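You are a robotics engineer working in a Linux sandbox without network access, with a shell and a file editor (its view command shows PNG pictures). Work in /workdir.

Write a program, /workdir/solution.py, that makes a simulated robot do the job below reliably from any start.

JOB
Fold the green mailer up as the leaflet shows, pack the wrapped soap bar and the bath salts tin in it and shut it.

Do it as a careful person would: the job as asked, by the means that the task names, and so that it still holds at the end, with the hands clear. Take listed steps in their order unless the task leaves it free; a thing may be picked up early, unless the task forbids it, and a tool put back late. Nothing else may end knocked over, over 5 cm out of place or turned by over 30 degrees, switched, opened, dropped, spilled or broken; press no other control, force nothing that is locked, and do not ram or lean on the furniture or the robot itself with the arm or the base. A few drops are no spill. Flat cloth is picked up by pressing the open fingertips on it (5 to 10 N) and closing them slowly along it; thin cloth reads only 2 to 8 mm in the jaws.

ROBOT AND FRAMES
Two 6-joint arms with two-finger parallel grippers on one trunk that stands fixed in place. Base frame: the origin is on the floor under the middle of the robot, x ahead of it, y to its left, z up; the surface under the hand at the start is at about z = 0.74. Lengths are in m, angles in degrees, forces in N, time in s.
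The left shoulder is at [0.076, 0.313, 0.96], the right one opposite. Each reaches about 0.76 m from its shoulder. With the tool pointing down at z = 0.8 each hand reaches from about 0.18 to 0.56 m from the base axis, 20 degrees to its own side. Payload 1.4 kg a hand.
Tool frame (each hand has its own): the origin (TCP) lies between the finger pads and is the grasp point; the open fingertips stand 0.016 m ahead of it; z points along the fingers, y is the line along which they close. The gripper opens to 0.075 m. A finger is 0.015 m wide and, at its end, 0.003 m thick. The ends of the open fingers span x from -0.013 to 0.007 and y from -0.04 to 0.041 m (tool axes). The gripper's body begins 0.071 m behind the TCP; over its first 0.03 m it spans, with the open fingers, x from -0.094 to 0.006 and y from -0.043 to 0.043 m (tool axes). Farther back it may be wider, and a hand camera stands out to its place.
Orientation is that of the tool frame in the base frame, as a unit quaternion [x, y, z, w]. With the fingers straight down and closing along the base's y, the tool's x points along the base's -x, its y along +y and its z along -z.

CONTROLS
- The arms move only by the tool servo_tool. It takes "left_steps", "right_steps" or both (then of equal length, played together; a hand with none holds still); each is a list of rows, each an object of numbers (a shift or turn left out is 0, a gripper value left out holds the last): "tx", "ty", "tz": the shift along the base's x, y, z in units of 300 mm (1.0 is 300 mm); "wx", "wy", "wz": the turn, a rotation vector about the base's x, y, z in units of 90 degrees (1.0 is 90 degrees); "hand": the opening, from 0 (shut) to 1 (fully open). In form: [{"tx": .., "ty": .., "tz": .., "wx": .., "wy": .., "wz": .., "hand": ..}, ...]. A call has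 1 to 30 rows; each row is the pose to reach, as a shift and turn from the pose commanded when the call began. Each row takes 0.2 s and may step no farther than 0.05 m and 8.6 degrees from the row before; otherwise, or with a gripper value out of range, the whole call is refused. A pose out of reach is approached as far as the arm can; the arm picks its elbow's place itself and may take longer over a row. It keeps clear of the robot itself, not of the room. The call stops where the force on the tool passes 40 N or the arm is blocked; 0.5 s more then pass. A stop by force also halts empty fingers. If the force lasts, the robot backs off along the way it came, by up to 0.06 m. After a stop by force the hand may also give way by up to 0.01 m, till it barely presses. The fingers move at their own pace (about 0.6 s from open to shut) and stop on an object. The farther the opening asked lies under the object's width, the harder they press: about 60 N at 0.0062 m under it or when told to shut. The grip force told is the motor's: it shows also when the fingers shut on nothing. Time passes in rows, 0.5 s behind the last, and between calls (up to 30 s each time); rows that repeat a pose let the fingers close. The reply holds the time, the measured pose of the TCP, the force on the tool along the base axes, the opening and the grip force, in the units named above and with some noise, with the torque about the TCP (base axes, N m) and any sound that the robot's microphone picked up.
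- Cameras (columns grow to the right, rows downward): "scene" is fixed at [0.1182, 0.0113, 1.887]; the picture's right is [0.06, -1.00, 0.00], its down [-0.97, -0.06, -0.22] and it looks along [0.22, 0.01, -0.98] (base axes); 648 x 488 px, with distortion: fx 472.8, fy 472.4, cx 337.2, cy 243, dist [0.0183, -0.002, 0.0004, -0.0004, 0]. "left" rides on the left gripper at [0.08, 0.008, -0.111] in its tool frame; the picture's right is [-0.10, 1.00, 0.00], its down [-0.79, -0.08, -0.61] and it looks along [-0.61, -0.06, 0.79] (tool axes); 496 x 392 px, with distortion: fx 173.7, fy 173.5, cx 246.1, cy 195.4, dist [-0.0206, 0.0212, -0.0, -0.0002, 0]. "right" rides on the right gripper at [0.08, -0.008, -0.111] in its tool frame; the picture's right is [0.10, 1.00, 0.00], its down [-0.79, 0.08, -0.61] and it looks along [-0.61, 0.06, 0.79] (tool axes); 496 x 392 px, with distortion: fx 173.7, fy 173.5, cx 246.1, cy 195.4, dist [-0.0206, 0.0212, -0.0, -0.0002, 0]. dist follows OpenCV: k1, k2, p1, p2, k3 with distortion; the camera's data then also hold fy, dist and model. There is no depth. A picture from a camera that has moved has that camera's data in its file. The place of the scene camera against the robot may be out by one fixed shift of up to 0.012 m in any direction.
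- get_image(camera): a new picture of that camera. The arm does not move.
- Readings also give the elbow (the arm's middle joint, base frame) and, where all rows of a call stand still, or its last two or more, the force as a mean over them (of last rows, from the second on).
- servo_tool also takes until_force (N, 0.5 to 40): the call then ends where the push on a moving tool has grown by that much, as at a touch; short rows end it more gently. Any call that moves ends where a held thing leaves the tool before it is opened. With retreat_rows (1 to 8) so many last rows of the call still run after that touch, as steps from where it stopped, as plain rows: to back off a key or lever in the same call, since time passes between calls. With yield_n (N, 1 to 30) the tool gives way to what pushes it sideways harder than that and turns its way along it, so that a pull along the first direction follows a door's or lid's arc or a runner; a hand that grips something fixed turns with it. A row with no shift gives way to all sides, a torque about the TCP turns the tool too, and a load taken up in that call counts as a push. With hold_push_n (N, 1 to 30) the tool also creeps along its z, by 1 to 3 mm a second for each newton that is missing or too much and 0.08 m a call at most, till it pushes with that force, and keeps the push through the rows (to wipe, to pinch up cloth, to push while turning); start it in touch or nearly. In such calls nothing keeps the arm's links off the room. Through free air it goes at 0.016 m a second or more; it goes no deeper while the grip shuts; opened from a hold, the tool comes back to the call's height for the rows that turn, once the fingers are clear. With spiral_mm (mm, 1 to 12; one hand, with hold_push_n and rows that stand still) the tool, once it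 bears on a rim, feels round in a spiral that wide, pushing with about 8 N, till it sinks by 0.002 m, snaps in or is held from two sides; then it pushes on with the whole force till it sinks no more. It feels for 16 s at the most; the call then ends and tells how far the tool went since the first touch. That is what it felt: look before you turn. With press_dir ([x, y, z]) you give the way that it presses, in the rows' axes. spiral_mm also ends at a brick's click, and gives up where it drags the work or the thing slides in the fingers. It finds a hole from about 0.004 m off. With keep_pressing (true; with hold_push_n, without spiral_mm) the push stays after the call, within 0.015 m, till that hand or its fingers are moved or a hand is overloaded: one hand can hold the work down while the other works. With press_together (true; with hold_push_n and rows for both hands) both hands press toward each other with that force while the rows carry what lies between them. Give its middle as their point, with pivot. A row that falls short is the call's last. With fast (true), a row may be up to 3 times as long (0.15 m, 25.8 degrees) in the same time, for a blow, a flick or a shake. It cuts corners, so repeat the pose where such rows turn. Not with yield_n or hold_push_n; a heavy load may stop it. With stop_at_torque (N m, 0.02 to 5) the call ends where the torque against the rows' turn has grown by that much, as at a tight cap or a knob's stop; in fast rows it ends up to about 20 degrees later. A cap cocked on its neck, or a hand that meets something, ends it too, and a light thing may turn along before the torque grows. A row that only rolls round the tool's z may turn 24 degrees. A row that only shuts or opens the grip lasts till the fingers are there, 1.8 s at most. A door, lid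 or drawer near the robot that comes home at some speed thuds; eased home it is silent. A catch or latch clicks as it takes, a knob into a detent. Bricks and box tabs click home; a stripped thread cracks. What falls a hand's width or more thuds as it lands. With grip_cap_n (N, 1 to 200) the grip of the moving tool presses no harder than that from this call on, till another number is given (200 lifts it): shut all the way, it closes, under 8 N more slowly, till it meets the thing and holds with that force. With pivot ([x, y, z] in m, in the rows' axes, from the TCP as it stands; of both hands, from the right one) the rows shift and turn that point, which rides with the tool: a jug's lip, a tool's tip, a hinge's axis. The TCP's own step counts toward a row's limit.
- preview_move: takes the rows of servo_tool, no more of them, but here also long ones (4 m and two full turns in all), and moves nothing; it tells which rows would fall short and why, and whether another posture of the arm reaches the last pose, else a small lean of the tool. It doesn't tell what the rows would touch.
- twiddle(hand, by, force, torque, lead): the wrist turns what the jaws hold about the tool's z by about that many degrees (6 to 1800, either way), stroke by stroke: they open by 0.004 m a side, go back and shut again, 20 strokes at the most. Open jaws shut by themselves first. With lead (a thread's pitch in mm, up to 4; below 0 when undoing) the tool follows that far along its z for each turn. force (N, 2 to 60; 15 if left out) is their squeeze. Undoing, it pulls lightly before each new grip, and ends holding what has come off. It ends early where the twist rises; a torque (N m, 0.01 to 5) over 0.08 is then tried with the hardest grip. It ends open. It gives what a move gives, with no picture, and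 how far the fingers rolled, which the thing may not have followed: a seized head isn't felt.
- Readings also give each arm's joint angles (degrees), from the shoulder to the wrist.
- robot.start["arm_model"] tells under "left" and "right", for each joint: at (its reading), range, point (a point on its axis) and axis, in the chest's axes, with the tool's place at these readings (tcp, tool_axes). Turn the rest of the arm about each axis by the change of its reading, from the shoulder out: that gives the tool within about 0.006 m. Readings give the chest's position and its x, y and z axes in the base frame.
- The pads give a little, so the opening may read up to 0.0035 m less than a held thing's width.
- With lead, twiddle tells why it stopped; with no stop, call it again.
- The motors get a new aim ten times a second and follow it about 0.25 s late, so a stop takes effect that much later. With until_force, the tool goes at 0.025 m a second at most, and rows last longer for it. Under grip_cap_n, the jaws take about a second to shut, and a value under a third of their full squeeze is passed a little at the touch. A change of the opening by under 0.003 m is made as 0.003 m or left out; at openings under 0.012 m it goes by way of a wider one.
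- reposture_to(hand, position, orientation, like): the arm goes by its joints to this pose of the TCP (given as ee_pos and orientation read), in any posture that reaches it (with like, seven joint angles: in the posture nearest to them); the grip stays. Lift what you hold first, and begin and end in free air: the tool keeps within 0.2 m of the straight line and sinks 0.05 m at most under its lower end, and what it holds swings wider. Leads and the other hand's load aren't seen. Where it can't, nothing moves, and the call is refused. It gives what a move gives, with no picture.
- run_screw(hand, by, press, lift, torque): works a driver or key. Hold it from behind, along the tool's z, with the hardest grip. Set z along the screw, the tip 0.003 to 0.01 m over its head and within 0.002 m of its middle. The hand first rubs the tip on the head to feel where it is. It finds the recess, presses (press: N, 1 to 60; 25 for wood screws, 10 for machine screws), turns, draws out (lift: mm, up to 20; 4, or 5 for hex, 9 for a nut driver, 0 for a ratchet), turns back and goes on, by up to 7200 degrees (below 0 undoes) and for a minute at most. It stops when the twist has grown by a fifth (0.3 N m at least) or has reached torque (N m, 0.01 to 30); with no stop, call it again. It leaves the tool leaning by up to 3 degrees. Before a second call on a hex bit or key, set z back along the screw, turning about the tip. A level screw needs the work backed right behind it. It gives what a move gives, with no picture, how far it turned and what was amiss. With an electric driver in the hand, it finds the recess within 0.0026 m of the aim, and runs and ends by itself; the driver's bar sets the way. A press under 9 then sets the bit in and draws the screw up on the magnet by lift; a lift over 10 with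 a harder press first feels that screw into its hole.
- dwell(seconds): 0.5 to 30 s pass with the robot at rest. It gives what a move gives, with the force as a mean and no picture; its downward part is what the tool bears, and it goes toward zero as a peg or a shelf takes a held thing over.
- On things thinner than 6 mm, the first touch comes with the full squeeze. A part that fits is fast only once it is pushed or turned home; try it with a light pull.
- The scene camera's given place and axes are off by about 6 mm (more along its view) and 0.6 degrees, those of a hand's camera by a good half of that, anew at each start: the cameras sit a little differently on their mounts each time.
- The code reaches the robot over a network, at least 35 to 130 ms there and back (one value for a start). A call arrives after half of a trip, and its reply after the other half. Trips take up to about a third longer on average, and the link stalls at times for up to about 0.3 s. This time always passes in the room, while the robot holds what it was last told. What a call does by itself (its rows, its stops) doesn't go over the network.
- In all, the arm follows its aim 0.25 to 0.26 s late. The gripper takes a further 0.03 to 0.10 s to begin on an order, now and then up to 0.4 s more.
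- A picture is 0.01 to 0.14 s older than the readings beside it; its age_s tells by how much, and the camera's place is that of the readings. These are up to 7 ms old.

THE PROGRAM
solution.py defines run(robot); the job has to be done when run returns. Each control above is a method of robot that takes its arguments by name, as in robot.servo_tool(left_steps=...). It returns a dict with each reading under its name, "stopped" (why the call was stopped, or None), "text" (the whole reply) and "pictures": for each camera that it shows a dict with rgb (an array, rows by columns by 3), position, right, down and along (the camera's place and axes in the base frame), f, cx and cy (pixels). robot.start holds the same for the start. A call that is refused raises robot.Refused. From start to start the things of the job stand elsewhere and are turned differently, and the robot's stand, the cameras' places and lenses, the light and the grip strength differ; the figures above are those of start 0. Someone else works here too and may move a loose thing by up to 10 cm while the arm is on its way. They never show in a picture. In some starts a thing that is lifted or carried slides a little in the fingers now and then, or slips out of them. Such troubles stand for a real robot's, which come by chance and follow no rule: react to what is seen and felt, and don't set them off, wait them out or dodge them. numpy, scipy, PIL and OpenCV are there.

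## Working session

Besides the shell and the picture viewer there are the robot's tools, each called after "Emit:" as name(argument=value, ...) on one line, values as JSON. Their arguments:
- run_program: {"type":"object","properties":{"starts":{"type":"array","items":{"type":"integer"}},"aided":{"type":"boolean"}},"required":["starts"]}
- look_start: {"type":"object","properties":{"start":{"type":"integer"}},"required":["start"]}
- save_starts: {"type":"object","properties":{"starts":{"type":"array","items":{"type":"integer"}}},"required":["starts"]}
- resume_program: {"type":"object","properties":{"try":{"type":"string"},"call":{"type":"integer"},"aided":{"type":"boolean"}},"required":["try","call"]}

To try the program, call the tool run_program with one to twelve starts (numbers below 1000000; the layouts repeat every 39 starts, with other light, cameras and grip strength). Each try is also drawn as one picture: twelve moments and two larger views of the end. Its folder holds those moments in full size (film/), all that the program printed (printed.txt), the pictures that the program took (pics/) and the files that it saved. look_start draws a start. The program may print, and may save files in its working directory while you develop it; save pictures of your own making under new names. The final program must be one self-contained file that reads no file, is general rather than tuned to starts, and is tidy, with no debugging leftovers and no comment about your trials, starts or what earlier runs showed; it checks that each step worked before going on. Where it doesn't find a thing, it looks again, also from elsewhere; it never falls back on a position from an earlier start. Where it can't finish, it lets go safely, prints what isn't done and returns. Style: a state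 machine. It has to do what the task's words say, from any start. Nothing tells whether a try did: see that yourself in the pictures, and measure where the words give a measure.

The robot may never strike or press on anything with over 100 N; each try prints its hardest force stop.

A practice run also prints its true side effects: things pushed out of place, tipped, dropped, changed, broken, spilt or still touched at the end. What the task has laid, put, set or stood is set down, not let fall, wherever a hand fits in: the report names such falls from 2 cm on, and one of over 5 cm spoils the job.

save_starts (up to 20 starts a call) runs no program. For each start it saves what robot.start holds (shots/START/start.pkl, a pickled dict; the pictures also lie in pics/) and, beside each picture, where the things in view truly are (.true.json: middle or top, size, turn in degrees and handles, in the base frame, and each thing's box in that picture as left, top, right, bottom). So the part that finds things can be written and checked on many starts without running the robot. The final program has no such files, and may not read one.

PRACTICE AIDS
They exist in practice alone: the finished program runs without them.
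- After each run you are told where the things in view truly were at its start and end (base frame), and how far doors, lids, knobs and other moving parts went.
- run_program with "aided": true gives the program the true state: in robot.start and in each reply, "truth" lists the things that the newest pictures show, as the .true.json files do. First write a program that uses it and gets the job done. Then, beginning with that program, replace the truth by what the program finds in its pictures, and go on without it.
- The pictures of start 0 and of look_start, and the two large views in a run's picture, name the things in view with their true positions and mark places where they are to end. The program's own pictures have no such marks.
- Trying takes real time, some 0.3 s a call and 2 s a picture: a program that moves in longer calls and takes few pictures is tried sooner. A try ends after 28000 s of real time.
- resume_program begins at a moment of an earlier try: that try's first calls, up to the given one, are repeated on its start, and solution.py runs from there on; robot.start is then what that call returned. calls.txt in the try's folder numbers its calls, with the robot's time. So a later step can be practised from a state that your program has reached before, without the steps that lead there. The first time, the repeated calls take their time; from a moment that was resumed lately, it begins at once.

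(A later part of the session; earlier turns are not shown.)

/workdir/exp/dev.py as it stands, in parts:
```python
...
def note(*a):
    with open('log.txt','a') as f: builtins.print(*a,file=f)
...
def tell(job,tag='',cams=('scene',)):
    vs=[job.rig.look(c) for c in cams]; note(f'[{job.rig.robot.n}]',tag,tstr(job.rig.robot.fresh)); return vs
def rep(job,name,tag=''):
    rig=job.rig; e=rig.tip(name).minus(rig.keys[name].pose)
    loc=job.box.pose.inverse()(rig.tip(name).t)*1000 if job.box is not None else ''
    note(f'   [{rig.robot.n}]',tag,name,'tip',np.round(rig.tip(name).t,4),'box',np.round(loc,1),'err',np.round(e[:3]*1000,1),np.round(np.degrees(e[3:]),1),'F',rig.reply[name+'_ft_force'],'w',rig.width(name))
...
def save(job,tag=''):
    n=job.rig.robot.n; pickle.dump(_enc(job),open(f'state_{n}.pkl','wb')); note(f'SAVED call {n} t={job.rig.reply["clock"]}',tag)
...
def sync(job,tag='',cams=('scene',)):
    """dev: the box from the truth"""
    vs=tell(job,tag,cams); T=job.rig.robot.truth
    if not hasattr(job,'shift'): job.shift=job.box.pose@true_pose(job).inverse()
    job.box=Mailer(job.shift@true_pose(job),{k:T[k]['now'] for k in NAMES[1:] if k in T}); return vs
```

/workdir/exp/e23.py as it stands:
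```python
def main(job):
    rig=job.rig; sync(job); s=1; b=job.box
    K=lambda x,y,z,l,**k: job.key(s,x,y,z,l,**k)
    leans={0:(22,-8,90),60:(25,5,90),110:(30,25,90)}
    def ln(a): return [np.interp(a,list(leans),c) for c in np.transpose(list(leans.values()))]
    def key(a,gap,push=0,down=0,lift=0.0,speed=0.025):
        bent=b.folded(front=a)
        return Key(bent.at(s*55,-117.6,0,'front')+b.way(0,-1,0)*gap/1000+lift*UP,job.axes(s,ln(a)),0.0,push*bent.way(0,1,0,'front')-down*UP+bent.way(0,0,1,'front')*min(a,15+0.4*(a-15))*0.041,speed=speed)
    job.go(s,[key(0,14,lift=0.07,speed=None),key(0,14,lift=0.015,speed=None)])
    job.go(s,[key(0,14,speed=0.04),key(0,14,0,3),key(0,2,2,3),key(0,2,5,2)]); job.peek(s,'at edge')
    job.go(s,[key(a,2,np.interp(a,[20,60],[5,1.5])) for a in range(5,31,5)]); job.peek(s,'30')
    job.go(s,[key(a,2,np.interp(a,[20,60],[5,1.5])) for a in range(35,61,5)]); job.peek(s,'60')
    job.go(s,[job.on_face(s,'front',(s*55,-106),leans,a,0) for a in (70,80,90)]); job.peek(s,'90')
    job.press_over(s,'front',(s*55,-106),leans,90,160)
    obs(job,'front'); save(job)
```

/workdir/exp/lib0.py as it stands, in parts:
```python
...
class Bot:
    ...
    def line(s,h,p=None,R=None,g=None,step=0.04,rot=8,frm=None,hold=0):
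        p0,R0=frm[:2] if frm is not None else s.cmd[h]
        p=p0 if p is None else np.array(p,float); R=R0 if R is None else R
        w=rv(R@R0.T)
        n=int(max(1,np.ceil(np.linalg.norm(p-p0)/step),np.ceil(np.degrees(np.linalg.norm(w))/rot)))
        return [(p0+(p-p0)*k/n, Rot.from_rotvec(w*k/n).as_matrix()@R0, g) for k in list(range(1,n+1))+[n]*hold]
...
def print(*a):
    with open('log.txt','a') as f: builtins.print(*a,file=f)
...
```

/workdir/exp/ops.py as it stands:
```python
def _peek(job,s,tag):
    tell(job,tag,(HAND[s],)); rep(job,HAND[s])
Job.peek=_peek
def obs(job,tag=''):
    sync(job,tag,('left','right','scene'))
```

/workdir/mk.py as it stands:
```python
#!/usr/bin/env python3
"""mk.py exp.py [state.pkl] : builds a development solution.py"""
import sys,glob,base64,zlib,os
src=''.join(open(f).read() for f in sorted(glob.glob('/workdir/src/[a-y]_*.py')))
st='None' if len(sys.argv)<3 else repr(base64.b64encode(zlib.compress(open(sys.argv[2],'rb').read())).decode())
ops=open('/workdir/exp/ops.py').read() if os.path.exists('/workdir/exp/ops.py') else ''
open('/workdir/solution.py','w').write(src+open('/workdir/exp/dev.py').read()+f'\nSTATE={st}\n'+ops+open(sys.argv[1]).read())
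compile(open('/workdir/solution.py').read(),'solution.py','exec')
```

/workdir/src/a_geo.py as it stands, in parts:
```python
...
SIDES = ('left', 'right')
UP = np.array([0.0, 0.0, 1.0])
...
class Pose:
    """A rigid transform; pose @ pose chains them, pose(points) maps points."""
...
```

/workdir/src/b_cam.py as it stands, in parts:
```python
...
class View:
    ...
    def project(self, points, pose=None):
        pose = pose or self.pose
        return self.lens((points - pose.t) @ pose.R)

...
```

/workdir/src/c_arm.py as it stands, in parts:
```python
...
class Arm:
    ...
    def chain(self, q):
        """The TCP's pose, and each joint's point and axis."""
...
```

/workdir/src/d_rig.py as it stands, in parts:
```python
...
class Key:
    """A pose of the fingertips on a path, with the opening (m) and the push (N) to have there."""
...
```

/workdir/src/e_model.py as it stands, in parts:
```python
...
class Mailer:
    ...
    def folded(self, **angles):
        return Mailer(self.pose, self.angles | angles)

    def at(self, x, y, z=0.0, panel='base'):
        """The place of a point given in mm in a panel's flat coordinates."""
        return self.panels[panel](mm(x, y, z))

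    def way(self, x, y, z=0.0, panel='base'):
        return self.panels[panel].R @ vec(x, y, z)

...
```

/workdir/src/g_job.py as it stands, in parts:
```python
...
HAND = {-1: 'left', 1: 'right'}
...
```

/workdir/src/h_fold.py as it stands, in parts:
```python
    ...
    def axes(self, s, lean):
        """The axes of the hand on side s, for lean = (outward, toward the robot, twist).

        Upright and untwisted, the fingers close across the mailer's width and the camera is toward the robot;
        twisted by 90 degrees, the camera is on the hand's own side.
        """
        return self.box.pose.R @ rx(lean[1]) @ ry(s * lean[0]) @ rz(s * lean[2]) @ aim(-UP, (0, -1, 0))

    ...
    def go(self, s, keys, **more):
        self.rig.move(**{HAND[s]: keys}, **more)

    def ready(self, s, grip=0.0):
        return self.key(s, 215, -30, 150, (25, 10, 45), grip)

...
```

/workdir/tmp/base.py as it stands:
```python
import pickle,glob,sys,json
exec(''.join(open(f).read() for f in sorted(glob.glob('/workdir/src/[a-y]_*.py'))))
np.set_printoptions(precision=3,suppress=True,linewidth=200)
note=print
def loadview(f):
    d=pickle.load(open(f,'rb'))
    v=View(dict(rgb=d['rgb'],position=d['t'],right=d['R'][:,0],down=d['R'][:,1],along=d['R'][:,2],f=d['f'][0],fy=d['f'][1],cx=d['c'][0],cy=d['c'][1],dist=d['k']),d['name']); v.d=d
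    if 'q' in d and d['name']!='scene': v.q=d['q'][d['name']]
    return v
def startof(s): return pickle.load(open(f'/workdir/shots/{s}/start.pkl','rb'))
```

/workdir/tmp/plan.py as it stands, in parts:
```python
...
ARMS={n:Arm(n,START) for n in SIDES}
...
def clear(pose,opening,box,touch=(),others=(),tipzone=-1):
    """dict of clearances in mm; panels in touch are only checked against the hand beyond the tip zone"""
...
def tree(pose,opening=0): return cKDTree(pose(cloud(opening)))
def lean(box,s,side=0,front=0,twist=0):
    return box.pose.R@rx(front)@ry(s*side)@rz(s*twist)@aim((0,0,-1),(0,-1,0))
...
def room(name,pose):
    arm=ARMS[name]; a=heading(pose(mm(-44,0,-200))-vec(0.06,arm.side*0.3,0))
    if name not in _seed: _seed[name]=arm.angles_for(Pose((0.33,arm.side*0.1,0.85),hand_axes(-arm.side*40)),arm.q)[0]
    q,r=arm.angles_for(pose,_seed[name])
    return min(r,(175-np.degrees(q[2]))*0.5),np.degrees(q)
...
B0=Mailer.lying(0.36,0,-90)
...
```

View /workdir/tmp/m.png

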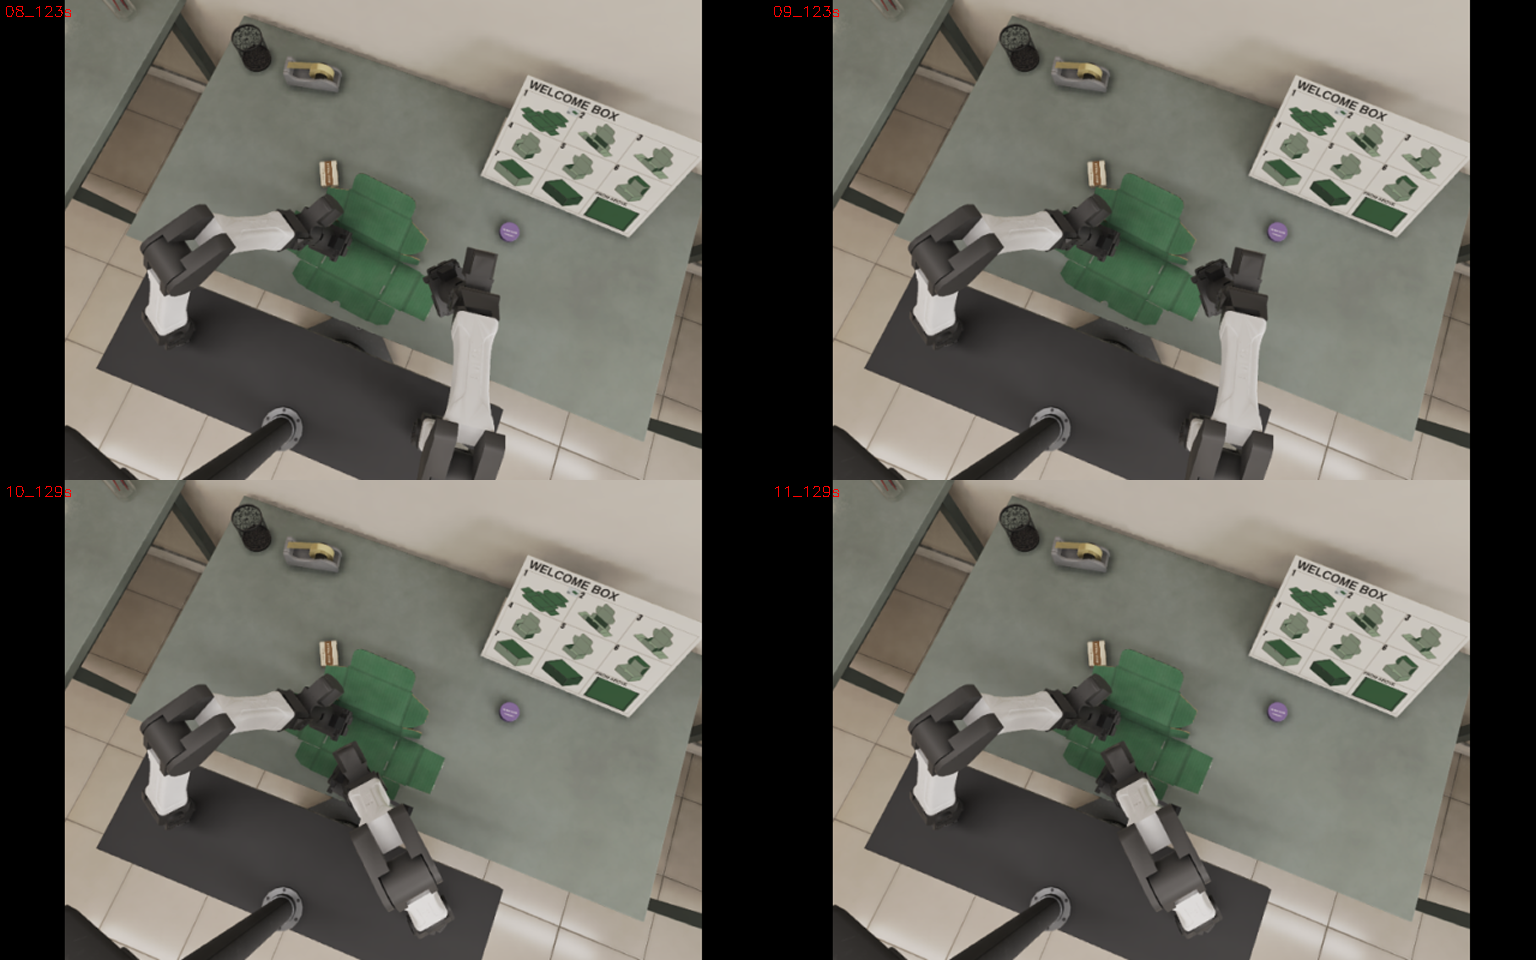

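```bash
cd /workdir; python3 - <<'E'
s=open('exp/e23.py').read()
i=s.index("    job.go(s,[key(0,14,lift")
s=s[:i]+'''    def both(t): rep(job,'right',t); rep(job,'left',t); note('      ',rig.reply['left_torque'],rig.reply['left_joint angles'],rig.reply['right_joint angles'])
    job.go(s,[key(0,14,lift=0.07,speed=None),key(0,14,lift=0.015,speed=None)]); both('above')
    job.go(s,[key(0,14,speed=0.04),key(0,14,0,3)]); both('down')
    job.go(s,[key(0,2,2,3),key(0,2,5,2)]); both('edge')
    for a in (2,4,6,8,10,15,20):
        try: job.go(s,[key(a,2,5)])
        except Trouble: both('stop'); tell(job,'',('right','left')); return
        both(a); tell(job,'',('right',))
'''
open('exp/e24.py','w').write(s)
E
./mk.py exp/e24.py runs/031_start8/state_90.pkl
```

```text
(no output)
```

Emit:
resume_program(try="031_start8", call=90, aided=true)

```text
start 8: the program ran to its end; ended at 136 s after 18 calls; force stops 0; side effects: pillow box is still touched; picture: runs/033_start8/film.png
truly, at the start (base frame, m): green mailer middle [0.437, -0.01, 0.741], turned -93.0 degrees; wrapped soap bar middle [0.572, 0.149, 0.749], turned -123.0 degrees; green mailer inside top [0.441, -0.011, 0.742], turned -93.0 degrees; bath salts tin middle [0.582, -0.338, 0.749], turned 94.0 degrees; green mailer left inner wall middle [0.447, 0.178, 0.741], turned to 0.0 degrees (shut 90.0, open 0.0); green mailer left wall top middle [0.445, 0.145, 0.741], turned to 0.0 degrees (shut 90.0, open 0.0); green mailer right inner wall middle [0.428, -0.198, 0.741], turned to 0.0 degrees (shut 90.0, open 0.0); green mailer left front ear middle [0.358, 0.107, 0.741], turned to -0.0 degrees (shut 90.0, open 0.0); green mailer left outer wall middle [0.443, 0.111, 0.741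], turned to -0.0 degrees (shut 90.0, open 0.0); green mailer right wall top middle [0.43, -0.165, 0.741], turned to 0.0 degrees (shut 90.0, open 0.0)
truly, at the end (base frame, m): green mailer middle [0.367, -0.004, 0.741], turned -92.0 degrees; wrapped soap bar middle [0.559, 0.167, 0.749], turned -153.0 degrees; green mailer inside top [0.371, -0.004, 0.742], turned -92.0 degrees; bath salts tin middle [0.582, -0.338, 0.749], turned 94.0 degrees; green mailer left outer wall middle [0.372, 0.118, 0.741], turned to 0.3 degrees (shut 90.0, open 0.0); green mailer left back ear middle [0.439, 0.106, 0.769], turned to -16.6 degrees (shut 90.0, open 0.0); green mailer front wall middle [0.281, -0.001, 0.741], turned to -0.0 degrees (shut 90.0, open 0.0); green mailer left wall top middle [0.373, 0.152, 0.741], turned to 0.0 degrees (shut 90.0, open 0.0); green mailer right front ear middle [0.278, -0.114, 0.741], turned to 0.0 degrees (shut 90.0, open 0.0); green mailer back wall middle [0.429, -0.006, 0.772], turned to 80.1 degrees (shut 90.0, open 0.0); green mailer left inner wall middle [0.374, 0.184, 0.742], turned to 0.0 degrees (shut 90.0, open 0.0); green mailer left front ear middle [0.286, 0.112, 0.741], turned to 0.6 degrees (shut 90.0, open 0.0); green mailer left lid wing middle [0.472, 0.099, 0.846], turned to 1.3 degrees (shut 90.0, open 0.0); green mailer right outer wall middle [0.363, -0.125, 0.741], turned to -0.0 degrees (shut 90.0, open 0.0); green mailer lid middle [0.469, -0.007, 0.845], turned to -28.9 degrees (shut 90.0, open 0.0); green mailer right wall top middle [0.362, -0.159, 0.741], turned to 0.0 degrees (shut 90.0, open 0.0)
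truly, parts that move: green mailer left inner wall turns from 90 (shut) to 0 (open) degrees: 0 at the start, 0 to 0 on the way, 0 at the end; green mailer left wall top turns from 90 (shut) to 0 (open) degrees: 0 at the start, 0 to 0 on the way, 0 at the end; green mailer right inner wall turns from 90 (shut) to 0 (open) degrees: 0 at the start, 0 to 0 on the way, 0 at the end; green mailer left front ear turns from 90 (shut) to 0 (open) degrees: -0 at the start, -0 to 0.6 on the way, 0.6 at the end; green mailer left outer wall turns from 90 (shut) to 0 (open) degrees: -0 at the start, -0 to 0.5 on the way, 0.3 at the end; green mailer right wall top turns from 90 (shut) to 0 (open) degrees: 0 at the start, 0 to 0 on the way, 0 at the end; green mailer left back ear turns from 90 (shut) to 0 (open) degrees: -16.6 at the start, -16.6 to -16.6 on the way, -16.6 at the end; green mailer back wall turns from 90 (shut) to 0 (open) degrees: 81.2 at the start, 80.1 to 81.2 on the way, 80.1 at the end
```

```bash
cd /workdir; ./lg 170
```

```text
== /workdir/runs/033_start8
[91]  M [0.36, 0.0, 0.741] yaw -97.0 tilt 0 back=81 lid=-29 wingR=9 outerL=0 earFL=0 earBL=-17 wingL=1
   [92] above right tip [ 0.216  -0.0452  0.7533] box [  57.1 -133.6   12.3] err [-2.2 -1.8 -2.7] [-0.2  0.5  0. ] F [0.1, 0.2, 1.9] w 0.0
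   [92] above left tip [0.3897 0.0693 0.7405] box [-80.5  22.5  -0.5] err [-4.4  4.1 -1.5] [0.9 0.9 0.6] F [-0.9, 2.5, 18.6] w 0.0
       [-0.06, -0.02, -0.05] [31.6, 33.3, 0.0, 118.8, 8.1, 72.9, -59.7] [52.2, 20.5, 0.0, 134.9, 7.1, 71.5, -24.6]
   [93] down right tip [ 0.2175 -0.0438  0.7446] box [  55.5 -132.3    3.6] err [-0.8 -0.4  3.6] [-0.3  0.2 -0.1] F [-1.2, -2.0, 11.8] w 0.0
   [93] down left tip [0.3897 0.0693 0.7405] box [-80.5  22.5  -0.5] err [-4.4  4.1 -1.5] [0.9 0.8 0.6] F [-1.1, 0.9, 18.3] w 0.0
       [-0.06, -0.01, -0.03] [31.6, 33.3, 0.0, 118.9, 8.0, 73.0, -59.7] [52.1, 22.4, 0.0, 135.0, 4.8, 71.9, -24.7]
   [94] edge right tip [ 0.223  -0.046   0.7445] box [  56.9 -126.5    3.5] err [-7.1 -0.9  3.5] [-0.3  1.7  0. ] F [-9.1, -1.1, 7.4] w 0.0
   [94] edge left tip [0.3897 0.0693 0.7405] box [-80.5  22.5  -0.5] err [-4.4  4.1 -1.5] [0.9 0.8 0.6] F [-0.8, 1.8, 19.0] w 0.0
       [-0.07, -0.01, -0.07] [31.6, 33.3, 0.0, 118.9, 8.0, 73.0, -59.7] [50.2, 23.6, 0.0, 133.2, 7.2, 70.0, -26.5]
   [95] 2 right tip [ 0.2302 -0.047   0.7448] box [  56.9 -119.3    3.8] err [ 0.  -2.   1.7] [-0.5  0.4 -0.1] F [-2.5, 2.4, 2.4] w 0.0
   [95] 2 left tip [0.3897 0.0693 0.7405] box [-80.5  22.5  -0.5] err [-4.4  4.1 -1.5] [0.9 0.8 0.6] F [-0.6, 1.5, 20.3] w 0.0
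       [-0.07, 0.01, -0.04] [31.6, 33.3, 0.0, 118.9, 8.0, 73.0, -59.7] [50.2, 23.2, 0.0, 133.3, 6.3, 71.6, -26.9]
[96]  M [0.36, 0.0, 0.741] yaw -97.0 tilt 0 back=81 lid=-29 outerL=0 earFL=0 earBL=-17 wingL=1
   [97] 4 right tip [ 0.2304 -0.0471  0.7451] box [  56.9 -119.     4.1] err [ 0.2 -2.  -0.2] [-0.4  0.6 -0.3] F [-0.6, 3.1, 0.1] w 0.0
   [97] 4 left tip [0.3897 0.0693 0.7405] box [-80.5  22.5  -0.5] err [-4.4  4.1 -1.5] [0.9 0.8 0.6] F [-0.7, 2.4, 19.3] w 0.0
       [-0.05, -0.01, -0.07] [31.6, 33.3, 0.0, 118.9, 8.0, 73.0, -59.7] [50.2, 23.1, 0.0, 133.4, 6.2, 71.7, -26.7]
[98]  M [0.36, 0.0, 0.741] yaw -97.0 tilt 0 back=81 lid=-29 outerL=0 earFL=0 earBL=-17 wingL=1
   [99] 6 right tip [ 0.2496 -0.0424  0.7484] box [  49.7 -100.7    7.4] err [19.2  2.7  1. ] [ 0.3 -4.1 -1.5] F [0.5, 2.4, -2.9] w 0.0
   [99] 6 left tip [0.3906 0.0688 0.7405] box [-80.1  23.4  -0.5] err [-3.5  3.6 -1.5] [0.8 0.6 0.7] F [-1.4, 0.5, 19.2] w 0.0
       [-0.03, -0.1, -0.01] [31.6, 33.3, 0.0, 118.9, 7.7, 73.0, -59.5] [50.2, 22.2, 0.0, 134.0, 2.4, 75.4, -26.5]
[100]  M [0.367, -0.003, 0.741] yaw -92.0 tilt 0 back=80 lid=-29 earFL=1 earBL=-17 wingL=1
   [101] 8 right tip [ 0.2581 -0.0395  0.752 ] box [ 45.6 -92.7  11. ] err [27.4  5.6  2.4] [ 0.8 -6.2 -0.9] F [1.3, 2.7, -3.9] w 0.0
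   [101] 8 left tip [0.3906 0.0688 0.7405] box [-80.1  23.4  -0.5] err [-3.5  3.6 -1.5] [0.8 0.6 0.7] F [-1.3, 2.0, 19.5] w 0.0
       [-0.06, -0.03, -0.05] [31.6, 33.3, 0.0, 118.9, 7.7, 73.0, -59.5] [50.2, 21.6, 0.0, 134.0, 1.3, 76.4, -27.8]
[102]  M [0.367, -0.003, 0.741] yaw -92.0 tilt 0 back=80 lid=-29 earFL=1 earBL=-17 wingL=1
   [103] 10 right tip [ 0.2593 -0.0389  0.7545] box [ 44.9 -91.6  13.5] err [28.3  6.3  2.8] [ 1.  -6.  -0.7] F [1.9, 2.2, -2.8] w 0.0
   [103] 10 left tip [0.3906 0.0688 0.7405] box [-80.1  23.4  -0.5] err [-3.5  3.6 -1.5] [0.8 0.6 0.7] F [-2.0, 1.1, 18.1] w 0.0
       [-0.08, -0.02, 0.01] [31.6, 33.3, 0.0, 118.9, 7.7, 73.0, -59.5] [50.2, 21.1, 0.0, 134.0, 1.5, 76.4, -27.7]
[104]  M [0.367, -0.003, 0.741] yaw -92.0 tilt 0 back=80 lid=-29 earFL=1 earBL=-17 wingL=1
   [105] 15 right tip [ 0.2633 -0.0399  0.7606] box [ 45.3 -87.5  19.6] err [31.1  5.5  3.7] [ 0.6 -6.7 -1.4] F [3.6, 2.5, -2.0] w 0.0
   [105] 15 left tip [0.3906 0.0688 0.7405] box [-80.1  23.4  -0.5] err [-3.5  3.6 -1.5] [0.8 0.6 0.7] F [-0.9, 0.9, 17.6] w 0.0
       [-0.07, -0.07, 0.01] [31.6, 33.3, 0.0, 118.9, 7.7, 73.0, -59.5] [50.5, 19.6, 0.0, 134.3, 1.6, 78.5, -27.4]
[106]  M [0.367, -0.004, 0.741] yaw -92.0 tilt 0 back=80 lid=-29 earFL=1 earBL=-17 wingL=1
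   [107] 20 right tip [ 0.2637 -0.0428  0.7652] box [ 48.1 -86.6  24.2] err [29.9  2.8  3.1] [ 0.3 -6.2 -1.5] F [1.9, 2.9, -2.1] w 0.0
   [107] 20 left tip [0.3906 0.0688 0.7405] box [-80.1  23.4  -0.5] err [-3.5  3.6 -1.5] [0.8 0.6 0.7] F [-1.7, 0.8, 17.9] w 0.0
       [-0.04, -0.01, 0.02] [31.6, 33.3, 0.0, 118.9, 7.7, 73.0, -59.5] [50.5, 18.3, 0.0, 134.7, 2.3, 79.2, -27.4]
[108]  M [0.367, -0.004, 0.741] yaw -92.0 tilt 0 back=80 lid=-29 earFL=1 earBL=-17 wingL=1
SAVED call 108 t=136.0 end
```

```bash
cd /workdir; cat > tmp/p2.py <<'E'
exec(open('/workdir/tmp/plan.py').read())
b=B0
for px,py,pl in ((-20,45,(25,-25,90)),(-20,45,(30,-30,45)),(-20,45,(20,-30,0)),(-10,45,(35,-20,90))):
    pin=Pose(b.at(-px,py,1),lean(b,-1,*pl)); T=[tree(pin)]
    print('pin',px,py,pl,round(room('left',pin)[0]), {k:round(v) for k,v in clear(pin,0,b).items() if v<25})
    for X in (30,):
      row=[]
      for a,r,l in ((0,62,(0,-15,90)),(0,62,(0,0,90)),(0,62,(0,8,90)),(30,62,(5,0,90)),(60,60,(15,10,90)),(90,52,(22,22,90)),(130,50,(25,30,90)),(160,50,(25,30,90))):
        bb=b.folded(front=a); p=bb.at(X,-56-r,-3 if a>50 else 0,'front')
        P=Pose(p,lean(bb,1,*l)); c=clear(P,0,bb,('front',),T); c.pop('front',0); n=min(c,key=c.get)
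        row.append(f"{a}:{room('right',P)[0]:.0f}/h{c['hand']:.0f}/p{min([v for k,v in clear(pin,0,bb).items() if k!='table']+[99]):.0f}")
      print('   X',X,' '.join(row))
E
python3 tmp/p2.py
```

```text
pin -20 45 (25, -25, 90) 20 {'table': 11}
   X 30 0:39/h70/p99 0:22/hinf/p99 0:10/hinf/p99 30:30/hinf/p76 60:25/hinf/p97 90:20/h79/p88 130:18/h55/p55 160:19/h39/p41
pin -20 45 (30, -30, 45) -90 {'table': 9}
   X 30 0:39/h71/p99 0:22/h88/p99 0:10/hinf/p99 30:30/h81/p76 60:25/hinf/p94 90:20/hinf/p84 130:18/h61/p59 160:19/h40/p40
pin -20 45 (20, -30, 0) -90 {'table': -2}
   X 30 0:39/h47/p99 0:22/hinf/p99 0:10/hinf/p99 30:30/h74/p77 60:25/h68/p94 90:20/h62/p94 130:18/h46/p59 160:19/h33/p40
pin -10 45 (35, -20, 90) 44 {'table': 10}
   X 30 0:39/h62/p99 0:22/h85/p99 0:10/hinf/p99 30:30/h85/p75 60:25/h86/p96 90:20/h75/p78 130:18/h53/p43 160:19/h37/p39
```

```bash
cd /workdir; cat > exp/e25.py <<'E'
def main(job):
    rig=job.rig; sync(job); s=1
    job.pin(-s,-20,42,(30,-20,90)); rep(job,HAND[-s]); sync(job,'pinned'); save(job)
    job.go(s,job.ready(s))
    for w,lean,N,dn in ((0,(0,0,90),3,1),(0,(0,-15,90),3,1),(0,(0,6,90),3,1),(0,(0,0,90),4.5,1),(0,(0,0,90),2,0),(0,(12,0,90),3,1),(0.04,(0,5,90),3,1),(0.04,(0,5,90),2,0),(0.04,(12,5,90),3,1)):
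        b=job.box.folded(front=0); R=job.axes(s,lean); yv=R[:,1]*np.sign(R[:,1]@b.way(0,1,0))
        def key(a,gap,push=0,down=0,lift=0.0,speed=0.02):
            bent=b.folded(front=a)
            return Key(bent.at(s*26,-117.6,0,'front')+b.way(0,-1,0)*(gap-(2.5 if w else 0))/1000+lift*UP+yv*w/2,R,w,push*bent.way(0,1,0,'front')-down*UP,speed=speed)
        note('VARIANT',w,lean,N,dn)
        job.go(s,[key(0,10,lift=0.03,speed=None),key(0,10,lift=0.012,speed=None),key(0,10,speed=0.03),key(0,10,0,dn)]); rep(job,'right','down')
        job.go(s,[key(0,2,N,dn),key(0,2,N,0),*[key(a,2,N,speed=0.01) for a in (2,4,6,8,12)],key(14,2,N)]); rep(job,'right','up'); tell(job,'',('right',))
        job.go(s,[key(14,2),key(14,12,speed=0.05),key(0,14,lift=0.03,speed=0.05)]); sync(job,'after')
E
./mk.py exp/e25.py runs/017_start8/state_49.pkl
```

```text
(no output)
```

Emit:
resume_program(try="017_start8", call=49, aided=true)

```text
start 8: the program ran to its end; ended at 81 s after 10 calls; force stops 0; side effects: pillow box is still touched; picture: runs/034_start8/film.png
truly, at the start (base frame, m): green mailer middle [0.437, -0.01, 0.741], turned -93.0 degrees; wrapped soap bar middle [0.572, 0.149, 0.749], turned -123.0 degrees; green mailer inside top [0.441, -0.011, 0.742], turned -93.0 degrees; bath salts tin middle [0.582, -0.338, 0.749], turned 94.0 degrees; green mailer left inner wall middle [0.447, 0.178, 0.741], turned to 0.0 degrees (shut 90.0, open 0.0); green mailer left wall top middle [0.445, 0.145, 0.741], turned to 0.0 degrees (shut 90.0, open 0.0); green mailer right inner wall middle [0.428, -0.198, 0.741], turned to 0.0 degrees (shut 90.0, open 0.0); green mailer left front ear middle [0.358, 0.107, 0.741], turned to -0.0 degrees (shut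 90.0, open 0.0); green mailer left outer wall middle [0.443, 0.111, 0.741], turned to -0.0 degrees (shut 90.0, open 0.0); green mailer right wall top middle [0.43, -0.165, 0.741], turned to 0.0 degrees (shut 90.0, open 0.0)
truly, at the end (base frame, m): green mailer middle [0.369, 0.002, 0.741], turned -92.0 degrees; wrapped soap bar middle [0.559, 0.167, 0.749], turned -153.0 degrees; green mailer inside top [0.373, 0.002, 0.742], turned -92.0 degrees; bath salts tin middle [0.582, -0.338, 0.749], turned 94.0 degrees; green mailer back wall middle [0.456, -0.001, 0.741], turned to 0.0 degrees (shut 90.0, open 0.0); green mailer front wall middle [0.283, 0.006, 0.741], turned to 0.5 degrees (shut 90.0, open 0.0); green mailer right front ear middle [0.279, -0.107, 0.741], turned to 0.0 degrees (shut 90.0, open 0.0); green mailer right back ear middle [0.45, -0.114, 0.741], turned to 0.0 degrees (shut 90.0, open 0.0); green mailer right outer wall middle [0.364, -0.119, 0.741], turned to -0.0 degrees (shut 90.0, open 0.0); green mailer lid middle [0.542, -0.005, 0.741], turned to -0.0 degrees (shut 90.0, open 0.0); green mailer left back ear middle [0.459, 0.112, 0.741], turned to 0.0 degrees (shut 90.0, open 0.0); green mailer left outer wall middle [0.374, 0.124, 0.741], turned to -0.0 degrees (shut 90.0, open 0.0); green mailer left front ear middle [0.289, 0.119, 0.741], turned to 0.0 degrees (shut 90.0, open 0.0); green mailer right wall top middle [0.363, -0.153, 0.741], turned to 0.0 degrees (shut 90.0, open 0.0); green mailer right lid wing middle [0.539, -0.111, 0.741], turned to 0.0 degrees (shut 90.0, open 0.0); green mailer left lid wing middle [0.548, 0.101, 0.741], turned to 0.3 degrees (shut 90.0, open 0.0)
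truly, parts that move: green mailer left inner wall turns from 90 (shut) to 0 (open) degrees: 0 at the start, 0 to 0 on the way, 0 at the end; green mailer left wall top turns from 90 (shut) to 0 (open) degrees: 0 at the start, 0 to 0 on the way, 0 at the end; green mailer right inner wall turns from 90 (shut) to 0 (open) degrees: 0 at the start, 0 to 0 on the way, 0 at the end; green mailer left front ear turns from 90 (shut) to 0 (open) degrees: -0 at the start, -0 to -0 on the way, 0 at the end; green mailer left outer wall turns from 90 (shut) to 0 (open) degrees: -0 at the start, -0 to -0 on the way, -0 at the end; green mailer right wall top turns from 90 (shut) to 0 (open) degrees: 0 at the start, 0 to 0 on the way, 0 at the end; green mailer right front ear turns from 90 (shut) to 0 (open) degrees: 0 at the start, 0 to 0 on the way, 0 at the end; green mailer right outer wall turns from 90 (shut) to 0 (open) degrees: -0 at the start, -0 to -0 on the way, -0 at the end
```

```bash
cd /workdir; ./lg 170 | sed 's/tip \[[^]]*\]//'
```

```text
== /workdir/runs/034_start8
[50]  M [0.369, 0.003, 0.741] yaw -92.0 tilt 0 
   [51]  left  box [16.9 41.9 -0.5] err [ 0.1  3.1 -1.5] [ 0.5 -0.   0.1] F [0.8, 0.8, 17.3] w 0.0
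[52] pinned M [0.369, 0.002, 0.741] yaw -92.0 tilt 0 
SAVED call 52 t=68.9 
VARIANT 0 (0, 0, 90) 3 1
   [54] down right  box [  25.2 -128.5    1.5] err [-0.9  0.8  1.5] [ 0.1 -0.   0.1] F [1.1, 1.9, 6.1] w 0.0
   [55] up right  box [  24.6 -107.2   14. ] err [10.6  0.8 -0.9] [ 0.2 -1.8  0.2] F [0.3, 0.2, -2.3] w 0.0
[56]  M [0.369, 0.002, 0.741] yaw -92.0 tilt 0 front=0
[58] after M [0.369, 0.002, 0.741] yaw -92.0 tilt 0 front=0
VARIANT 0 (0, -15, 90) 3 1
   TEXT 59 right hand out of reach, approached as far as the arm can: row 2 (row 2: the arm would meet the other arm; short by 0.002 m and 3.0 degrees)
Traceback (most recent call last):
  File "solution.py", line 853, in run
    try: main(job)
         ~~~~^^^^^
  File "solution.py", line 885, in main
    job.go(s,[key(0,10,lift=0.03,speed=None),key(0,10,lift=0.012,speed=None),key(0,10,speed=0.03),key(0,10,0,dn)]); rep(job,'right','down')
    ~~~~~~^^^^^^^^^^^^^^^^^^^^^^^^^^^^^^^^^^^^^^^^^^^^^^^^^^^^^^^^^^^^^^^^^^^^^^^^^^^^^^^^^^^^^^^^^^^^^^^^^^^^^^^^
  File "solution.py", line 726, in go
    self.rig.move(**{HAND[s]: keys}, **more)
    ~~~~~~~~~~~~~^^^^^^^^^^^^^^^^^^^^^^^^^^^
  File "solution.py", line 361, in move
    self.send(orders, {'grip_cap_n': squeeze} if squeeze else {})
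    ~~~~~~~~~^^^^^^^^^^^^^^^^^^^^^^^^^^^^^^^^^^^^^^^^^^^^^^^^^^^^
  File "solution.py", line 401, in send
    raise Trouble(f"a move was stopped: {self.reply['stopped'] or 'out of reach'}")
<run_path>.Trouble: a move was stopped: out of reach

SAVED call 59 t=81.2 end
```

```bash
cd /workdir; for i in 4 5 6 7 15 16 17; do echo "=== e$i"; cut -c1-260 exp/e$i.py | head -30; done 2>/dev/null | head -130
```

```text
=== e4
def run(robot):
    b=Bot(robot); log=[]; pics=[]
    A={h:Arm(robot.start['arm_model'][h],np.array(robot.start['chest position'])) for h in ('left','right')}
    T=b.truth('scene'); m=T['green mailer']; c=V(*m['centre'])
    rng=np.random.default_rng(1)
    def rec():
        log.append(({h:b.cmd[h] for h in A},{k:v for k,v in b.last.items() if k not in('text','truth','pictures')}))
    home={'left':V(0.33,0.33,0.92),'right':V(0.33,-0.33,0.92)}
    b.play({h:b.line(h,home[h]-V(0,0,-0.03),DOWN,g=0) for h in A}); rec()
    # small joint-space steps
    q={h:A[h].ik(home[h]+V(-0.02,0,-0.05),DOWN)[0] for h in A}
    for k in range(60):
        amp=[0.3,1,3][k%3]
        P={}
        d=np.radians(rng.normal(size=6)*amp*V(1,1,1,1.5,1.5,1.5))
        for h in A:
            q[h]=q[h]+d if k%12<6 else q[h]+d+0.2*(A[h].ik(home[h],DOWN)[0]-q[h])
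            p,R=A[h].fk(q[h]); P[h]=b.line(h,p,R,step=0.01,rot=3,hold=1)
        b.play(P); rec()
    b.play({h:b.line(h,home[h]+V(0,0,0.05),DOWN) for h in A}); rec()
    for h,sg in (('left',1),('right',-1)):
        n=0
        while n<22:
            p=c+V(rng.uniform(-0.12,0.05),rng.uniform(-0.05,0.12)*sg,rng.uniform(0.06,0.16))
            R=rz(sg*rng.uniform(-100,10))@ry(rng.uniform(-25,15))@rx(rng.uniform(-25,25))@DOWN
            if A[h].follow(b.line(h,p,R),readq(b,h))[0]<8: continue
            b.go(h,p,R,hold=1); rec(); n+=1
            r=b.pic(h); pics.append((h,r['pictures'][h],log[-1]))
        b.go(h,home[h]+V(0,0,0.05),DOWN); rec()
    pics.append(('scene',b.pic('scene')['pictures']['scene'],None))
=== e5
def main(job):
    rig=job.rig; t=time.time()
    job.survey(); tell(job); save(job,'survey'); note(time.time()-t)
    b=job.box
    for name in SIDES:
        s=rig.arms[name].side
        for yaw,out,x in ((-30,0,-60),(-90,30,0)):
            R=hand_axes(s*yaw,out)
            rig.move(**{name:Key(b.at(-s*50,x*0.5,40),R,0)}); rep(job,name)
            rig.move(speed=0.05,**{name:Key(b.at(-s*50,x*0.5,8),R,0)}); rep(job,name)
            rig.move(speed=0.05,**{name:Key(b.at(-s*50,x*0.5,1),R,0,push=(0,0,-2))}); rep(job,name,'touch')
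            rig.move(speed=0.05,**{name:Key(b.at(-s*50,x*0.5,1),R,0,push=(0,0,-5))}); rep(job,name,'touch')
            rig.move(**{name:Key(b.at(-s*50,x*0.5,40),R,0)}); rep(job,name)
        job.park(name)
=== e6
def main(job):
    rig=job.rig; b=job.box
    Rr=b.pose.R@aim((-0.2,0,-1),(0,-1,0))
    rig.move(right=Key(b.at(50,0,40),Rr,0.0))
    rig.move(speed=0.05,right=[Key(b.at(50,0,1),Rr),Key(b.at(50,0,1),Rr,push=(0,0,-12))]); rep(job,'right')
    for th,N in ((55,4),(35,4),(15,4),(0,4)):
        w=0.05
        def key(phi,r,dz,push,down=0,lift=0):
            P=b.folded(outerL=phi).panels['outerL']
            R=P.R@aim((np.sin(np.radians(th)),0,-np.cos(np.radians(th))),(0,-1,0))
            p=P(mm(-r,0,dz))+lift*UP
            return Key(p-R@vec(0,w/2,0),R,w,push=P.R@vec(push,0,-down))
        z0=-1+2*np.sin(np.radians(th))
        rig.move(left=key(0,230,z0,0,lift=0.03))
        rig.move(speed=0.05,left=[key(0,230,z0,0),key(0,230,z0,0,2)]); rep(job,'left','down')
        rig.move(speed=0.03,left=[key(0,217,z0,1.5,2),key(0,217,z0,N,1.5)]); rep(job,'left','in'); tell(job,f'th {th}',('left',))
        for phi in (2,5,10,18):
            rig.move(speed=0.03,left=key(phi,217,z0,N)); rep(job,'left',phi); tell(job,f'phi {phi}',('left',))
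        rig.move(speed=0.05,left=key(18,250,z0,0)); tell(job,'released',('left',))
        if abs(rig.robot.truth['outerL']['now'])>3: break
=== e7
def main(job):
    rig=job.rig; b=job.box
    Rr=b.pose.R@aim((-0.2,0,-1),(0,-1,0))
    rig.move(right=Key(b.at(50,0,40),Rr,0.0))
    rig.move(speed=0.05,right=[Key(b.at(50,0,1),Rr),Key(b.at(50,0,1),Rr,push=(0,0,-12))])
    th,N,w=45,4,0.05
    def key(phi,r,dz,push,down=0,lift=0):
        P=b.folded(topL=phi/2,innerL=phi/2).panels['innerL']; t=np.radians(th+phi*0.1)
        R=P.R@aim((np.sin(t),0,-np.cos(t)),(0,-1,0))
        p=P(mm(-r,0,dz))+lift*UP
        return Key(p-R@vec(0,w/2,0),R,w,push=P.R@vec(push,0,-down))
    z0=0
    rig.move(left=key(0,230,z0,0,lift=0.03))
    rig.move(speed=0.05,left=[key(0,230,z0,0),key(0,230,z0,0,2)])
    rig.move(speed=0.03,left=[key(0,217,z0,1.5,2),key(0,217,z0,N,1.5)]); rep(job,'left','in')
    p0=0
    for phi in (20,40,60,80):
        rig.move(speed=0.05,left=[key(a,217,z0,N) for a in range(p0+5,phi+1,5)]); p0=phi; rep(job,'left',phi); tell(job,f'phi {phi}',('left',))
    rig.move(speed=0.05,left=key(80,240,z0,0)); tell(job,'released',('left','scene'))
    rig.move(left=Key(b.at(-250,0,120),b.pose.R@aim((0,0,-1),(0,-1,0)),0)); tell(job,'released',('left','scene'))
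    rig.robot.dwell(seconds=5); tell(job,'5 s',('left','scene'))
    # front wall with the left hand
    def key(phi,r,dz,push,down=0,lift=0):
        P=b.folded(front=phi).panels['front']; t=np.radians(40+phi*0.2)
        R=P.R@aim((0,np.sin(t),-np.cos(t)),(-1,0,0))
        p=P(mm(-40,-r,dz))+lift*UP
        s=np.sign((R@vec(0,1,0))@P.R@vec(0,-1,0))
        return Key(p-s*R@vec(0,w/2,0),R,w,push=P.R@vec(0,push,-down))
    rig.move(speed=0.05,right=Key(b.at(50,0,30),Rr))
    Rr=b.pose.R@aim((-0.6,0.1,-1),(0,-1,0))
=== e15
import re
def main(job):
    rig=job.rig; arm=rig.arms['left']; out=[]
    def prev(poses):
        rows=[]
        for p in poses:
            st=(p@TIP.inverse()).minus(arm.ordered)/np.repeat([0.3,np.pi/2],3)
            rows.append(dict(zip(('tx','ty','tz','wx','wy','wz'),map(float,st))))
        return rig.robot.preview_move(left_steps=rows)['text']
    for z in (0.745,0.80,0.87,0.94):
      for yaw in (30,0,-30,-60,-90,-120):
        line=[]
        for tilt in (-15,0,10,20,30,45,60,75):
            R=hand_axes(yaw,tilt); xs=np.arange(0.44,0.145,-0.01)[:29]
            if tilt<0: xs=xs-0.08
            if tilt>25: xs=xs+0.08
            t=prev([Pose((xs[0],0.08,z+0.05),R)]+[Pose((x,0.08,z),R) for x in xs])
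            m=re.search(r'\(row (\d+): ([^;]*); short by ([\d.]+) m',t)
            if m and 'body' in m[2] and int(m[1])>2: x=xs[int(m[1])-2]+float(m[3]); line.append(f'{x:.3f}'); out.append((x,z,yaw,tilt))
            else: line.append('  ?  ' if m else ' free')
        note(z,yaw,*line)
    pickle.dump(out,open('limits.pkl','wb'))
=== e16
def main(job):
    rig=job.rig
    rig.move(right=Key((0.36,-0.06,0.80),hand_axes(70,75)@rz(180)@rz(180),0.075),left=Key((0.36,0.2,0.9),hand_axes(0),0)) if 0 else None
    rig.move(right=Key((0.36,-0.10,0.90),hand_axes(80,70),0.075),left=Key((0.36,0.2,0.9),hand_axes(0),0))
    for yaw in (-10,-100):
        for g in (0,0.075):
            rig.move(left=Key((0.375,0.03,0.77),hand_axes(yaw),g,wait=4)); rig.look('right')
=== e17
```

```bash
cd /workdir; for r in 024 025 026 027; do echo $r; grep -v SAVED runs/${r}_start8/log.txt | sed 's/tip \[[^]]*\]//' | cut -c1-150 | head -24; done; sed -n 1,200p exp/e19.py | cut -c1-200 | head -30
```

```text
024
[50]  M [0.369, 0.003, 0.741] yaw -92.0 tilt 0 
   [51]  right  box [  2.5 -13.7   1.6] err [-3.8 -2.3 -0.4] [-0.6  0.6  0.1] F [-1.7, -1.7, 20.8] w 0.0
[55] tip_up wingL M [0.369, 0.003, 0.741] yaw -92.0 tilt 0 
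   [55]  left  box [-99.5 139.8  86.3] err [-35.8  -0.5 -27.6] [ 1.   8.5 -2.1] F [5.8, -2.3, -0.4] w 0.0
[58] released M [0.369, 0.003, 0.741] yaw -92.0 tilt 0 
025
[50]  M [0.369, 0.003, 0.741] yaw -92.0 tilt 0 
   [51]  right  box [  1.4 -14.4   1.6] err [-4.4 -1.1 -0.4] [-0.3  0.7  0.3] F [-1.6, -1.6, 20.5] w 0.0
[55] tip_up wingL M [0.369, 0.002, 0.741] yaw -92.0 tilt 0 back=6 lid=59 wingL=8
   [55]  left  box [-105.4  155.7   95.9] err [-15.    1.6 -16.9] [ 1.   4.  -0.3] F [8.7, -3.8, 0.4] w 0.0
[58] released M [0.369, 0.002, 0.741] yaw -92.0 tilt 0 lid=20 wingL=1
026
[60] pressed M [0.369, 0.002, 0.741] yaw -92.0 tilt 0 
[62] released M [0.369, 0.002, 0.741] yaw -92.0 tilt 0 lid=9
   TEXT 64 left hand out of reach, approached as far as the arm can: row 16 (row 16: the arm would meet the other arm; short by 0.009 m and 0.0 degree
   TEXT 64 the right forearm leant on something, up to 11 N
   TEXT 64 stops so far: 1
   TEXT 64 stopped in row 17 (right hand): the arm was blocked (hand on something outside); the commanded pose is now the measured one
Traceback (most recent call last):
  File "solution.py", line 751, in run
    try: main(job)
         ~~~~^^^^^
  File "solution.py", line 792, in main
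    job.park('left'); pin(job,-1,40,-10,(30,10,90)); unpin(job,1); sync(job)
                      ~~~^^^^^^^^^^^^^^^^^^^^^^^^^^
  File "solution.py", line 773, in pin
    job.rig.move(**{HAND[s]:[Key(b.at(s*(x+110),y-20,130),R,0),Key(p+0.09*UP,R),Key(p+0.02*UP,R),Key(p,R,speed=0.05),Key(p,R,push=-force*UP,wait=1)]})
    ~~~~~~~~~~~~^^^^^^^^^^^^^^^^^^^^^^^^^^^^^^^^^^^^^^^^^^^^^^^^^^^^^^^^^^^^^^^^^^^^^^^^^^^^^^^^^^^^^^^^^^^^^^^^^^^^^^^^^^^^^^^^^^^^^^^^^^^^^^^^^^^^^^
  File "solution.py", line 361, in move
    self.send(orders)
    ~~~~~~~~~^^^^^^^^
  File "solution.py", line 390, in send
    raise Trouble(f"a move was stopped: {self.reply['stopped'] or 'out of reach'}")
<run_path>.Trouble: a move was stopped: stopped in row 17 (right hand): the arm was blocked (hand on something outside); the commanded pose is now the

027
[60] pressed M [0.369, 0.002, 0.741] yaw -92.0 tilt 0 
[62] released M [0.369, 0.002, 0.741] yaw -92.0 tilt 0 lid=9
[66]  M [0.369, 0.003, 0.741] yaw -92.0 tilt 0 
[68] under M [0.369, 0.003, 0.741] yaw -92.0 tilt 0 lid=9
   [68]  right  box [128.4 189.   -1.1] err [-1.1 -1.3 -3.1] [ 0.3  0.3 -0.1] F [7.8, -1.6, -4.1] w 0.0
[70] lifted M [0.369, 0.003, 0.741] yaw -92.0 tilt 0 back=3 lid=18 wingR=6
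   [70]  right  box [126.8 185.1  21. ] err [-3.1 -1.6 -9. ] [-0.9  0.3  0. ] F [-0.5, 0.0, 1.7] w 0.0
[72] in M [0.37, 0.003, 0.741] yaw -92.0 tilt 0 back=1 lid=22 wingR=13
   [72]  right  box [108.  173.2  19. ] err [  2.5 -12.2  -3. ] [ 0.1 -0.1 -1.3] F [7.2, -4.3, -3.6] w 0.0
[74] in2 M [0.37, 0.003, 0.741] yaw -92.0 tilt 0 back=7 lid=26 wingR=29
   [74]  right  box [ 77.6 141.3  14.7] err [ 0.9 -6.7 -7.3] [-0.5  0.  -0.8] F [6.9, -3.7, -4.7] w 0.0
[76] 35 M [0.37, 0.003, 0.741] yaw -92.0 tilt 0 back=19 lid=31 wingR=23
   [76]  right  box [ 77.6 128.3  26.1] err [14.8 -9.5 -7.6] [-2.6 -3.2 -2.2] F [8.1, -3.9, -3.7] w 0.0
[79] 50 M [0.37, 0.003, 0.741] yaw -92.0 tilt 0 back=37 lid=28 wingR=13
   [79]  right  box [ 77.7 114.8  42.4] err [12.  -9.4 -4.9] [-1.2 -3.  -1.6] F [3.5, -1.4, -3.4] w 0.0
[81] 65 M [0.37, 0.003, 0.741] yaw -92.0 tilt 0 back=56 lid=20 wingR=12
   [81]  right  box [77.6 95.6 48.5] err [10.8 -9.2 -0.1] [ 0.  -2.  -1.5] F [5.4, -2.8, -2.0] w 0.0
[83] 80 M [0.37, 0.003, 0.741] yaw -92.0 tilt 0 back=69 lid=19 wingR=12
   [83]  right  box [78.2 81.6 55.4] err [10.4 -9.8  1.1] [ 0.5 -1.3 -1.8] F [5.2, -3.9, -2.3] w 0.0
[85] 95 M [0.37, 0.003, 0.741] yaw -92.0 tilt 0 back=81 lid=17 wingR=12
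   [85]  right  box [78.  69.2 59.2] err [12.5 -9.8  2.9] [ 0.2 -1.9 -1.6] F [5.6, -4.3, 0.5] w 0.0
[88] 110 M [0.37, 0.003, 0.741] yaw -92.0 tilt 0 back=94 wingR=12
   [88]  right  box [78.6 56.5 59.9] err [ 14.4 -10.5   5.6] [ 0.3 -2.  -1.5] F [6.9, -5.4, 1.7] w 0.0
def main(job):
    rig=job.rig; b=job.box; f=b.folded(lid=0,wingL=0)
    def A(a,side,front,tw,y=108,F=0):
        m=f.folded(back=a); return Key(m.at(68,y,-5,'back'),lean(b,1,side,front,tw),0,speed=0.05,push=F*m.way(0,0,1,'back'))
    for a,o,F in ((110,(45,-15,0),2),(120,(45,-15,0),3),(135,(40,-10,0),4)):
        rig.move(right=[A(a,*o,F=F)]); tell(job,a,('right','left','scene')); rep(job,'right'); rep(job,'left')
    rig.move(speed=0.05,right=[A(a,45,-15,0) for a in (120,100,80,60)]+[Key(f.at(160,110,50),lean(b,1,55,-15,0))]);tell(job,'rel',('right','left','scene'))
    save(job)
```

```bash
cd /workdir; cat > tmp/p3.py <<'E'
exec(open('/workdir/tmp/plan.py').read())
a=ARMS['right']
pose,P,A=a.chain(np.radians([0,40,100,60,90,0]))
print(pose.t,pose.R); print(P*1000); print(A)
# draw joints on a scene picture
v=loadview('/workdir/runs/031_start8/view_0108_scene.pkl')
im=cv2.resize(v.rgb[...,::-1],None,fx=3,fy=3,interpolation=cv2.INTER_CUBIC)
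for n in SIDES:
    pose,P,A=ARMS[n].chain(v.d['q'][n])
    for i in range(6):
        u=v.project(np.array([P[i],P[i]+0.1*A[i]]))*3+1
        cv2.line(im,tuple(u[0].astype(int)),tuple(u[1].astype(int)),(0,255,255),1); cv2.putText(im,str(i),tuple(u[0].astype(int)),0,0.6,(0,0,255),2)
cv2.imwrite('/workdir/tmp/m.png',im[550:1464,150:1500])
E
python3 tmp/p3.py
```

```text
[ 0.33  -0.3    0.802] [[-0.94  -0.    -0.342]
 [-0.     1.     0.   ]
 [ 0.342  0.    -0.94 ]]
[[  60.2   -300.1    919.   ]
 [  80.201 -300.114  959.9  ]
 [ 249.884 -300.066 1162.127]
 [ 453.345 -300.043 1013.06 ]
 [ 465.143 -300.092  929.991]
 [ 416.037 -300.103  910.315]]
[[ 0.     0.     1.   ]
 [ 0.     1.     0.   ]
 [ 0.     1.    -0.   ]
 [ 0.     1.     0.   ]
 [-0.94  -0.     0.342]
 [-0.342  0.    -0.94 ]]
```

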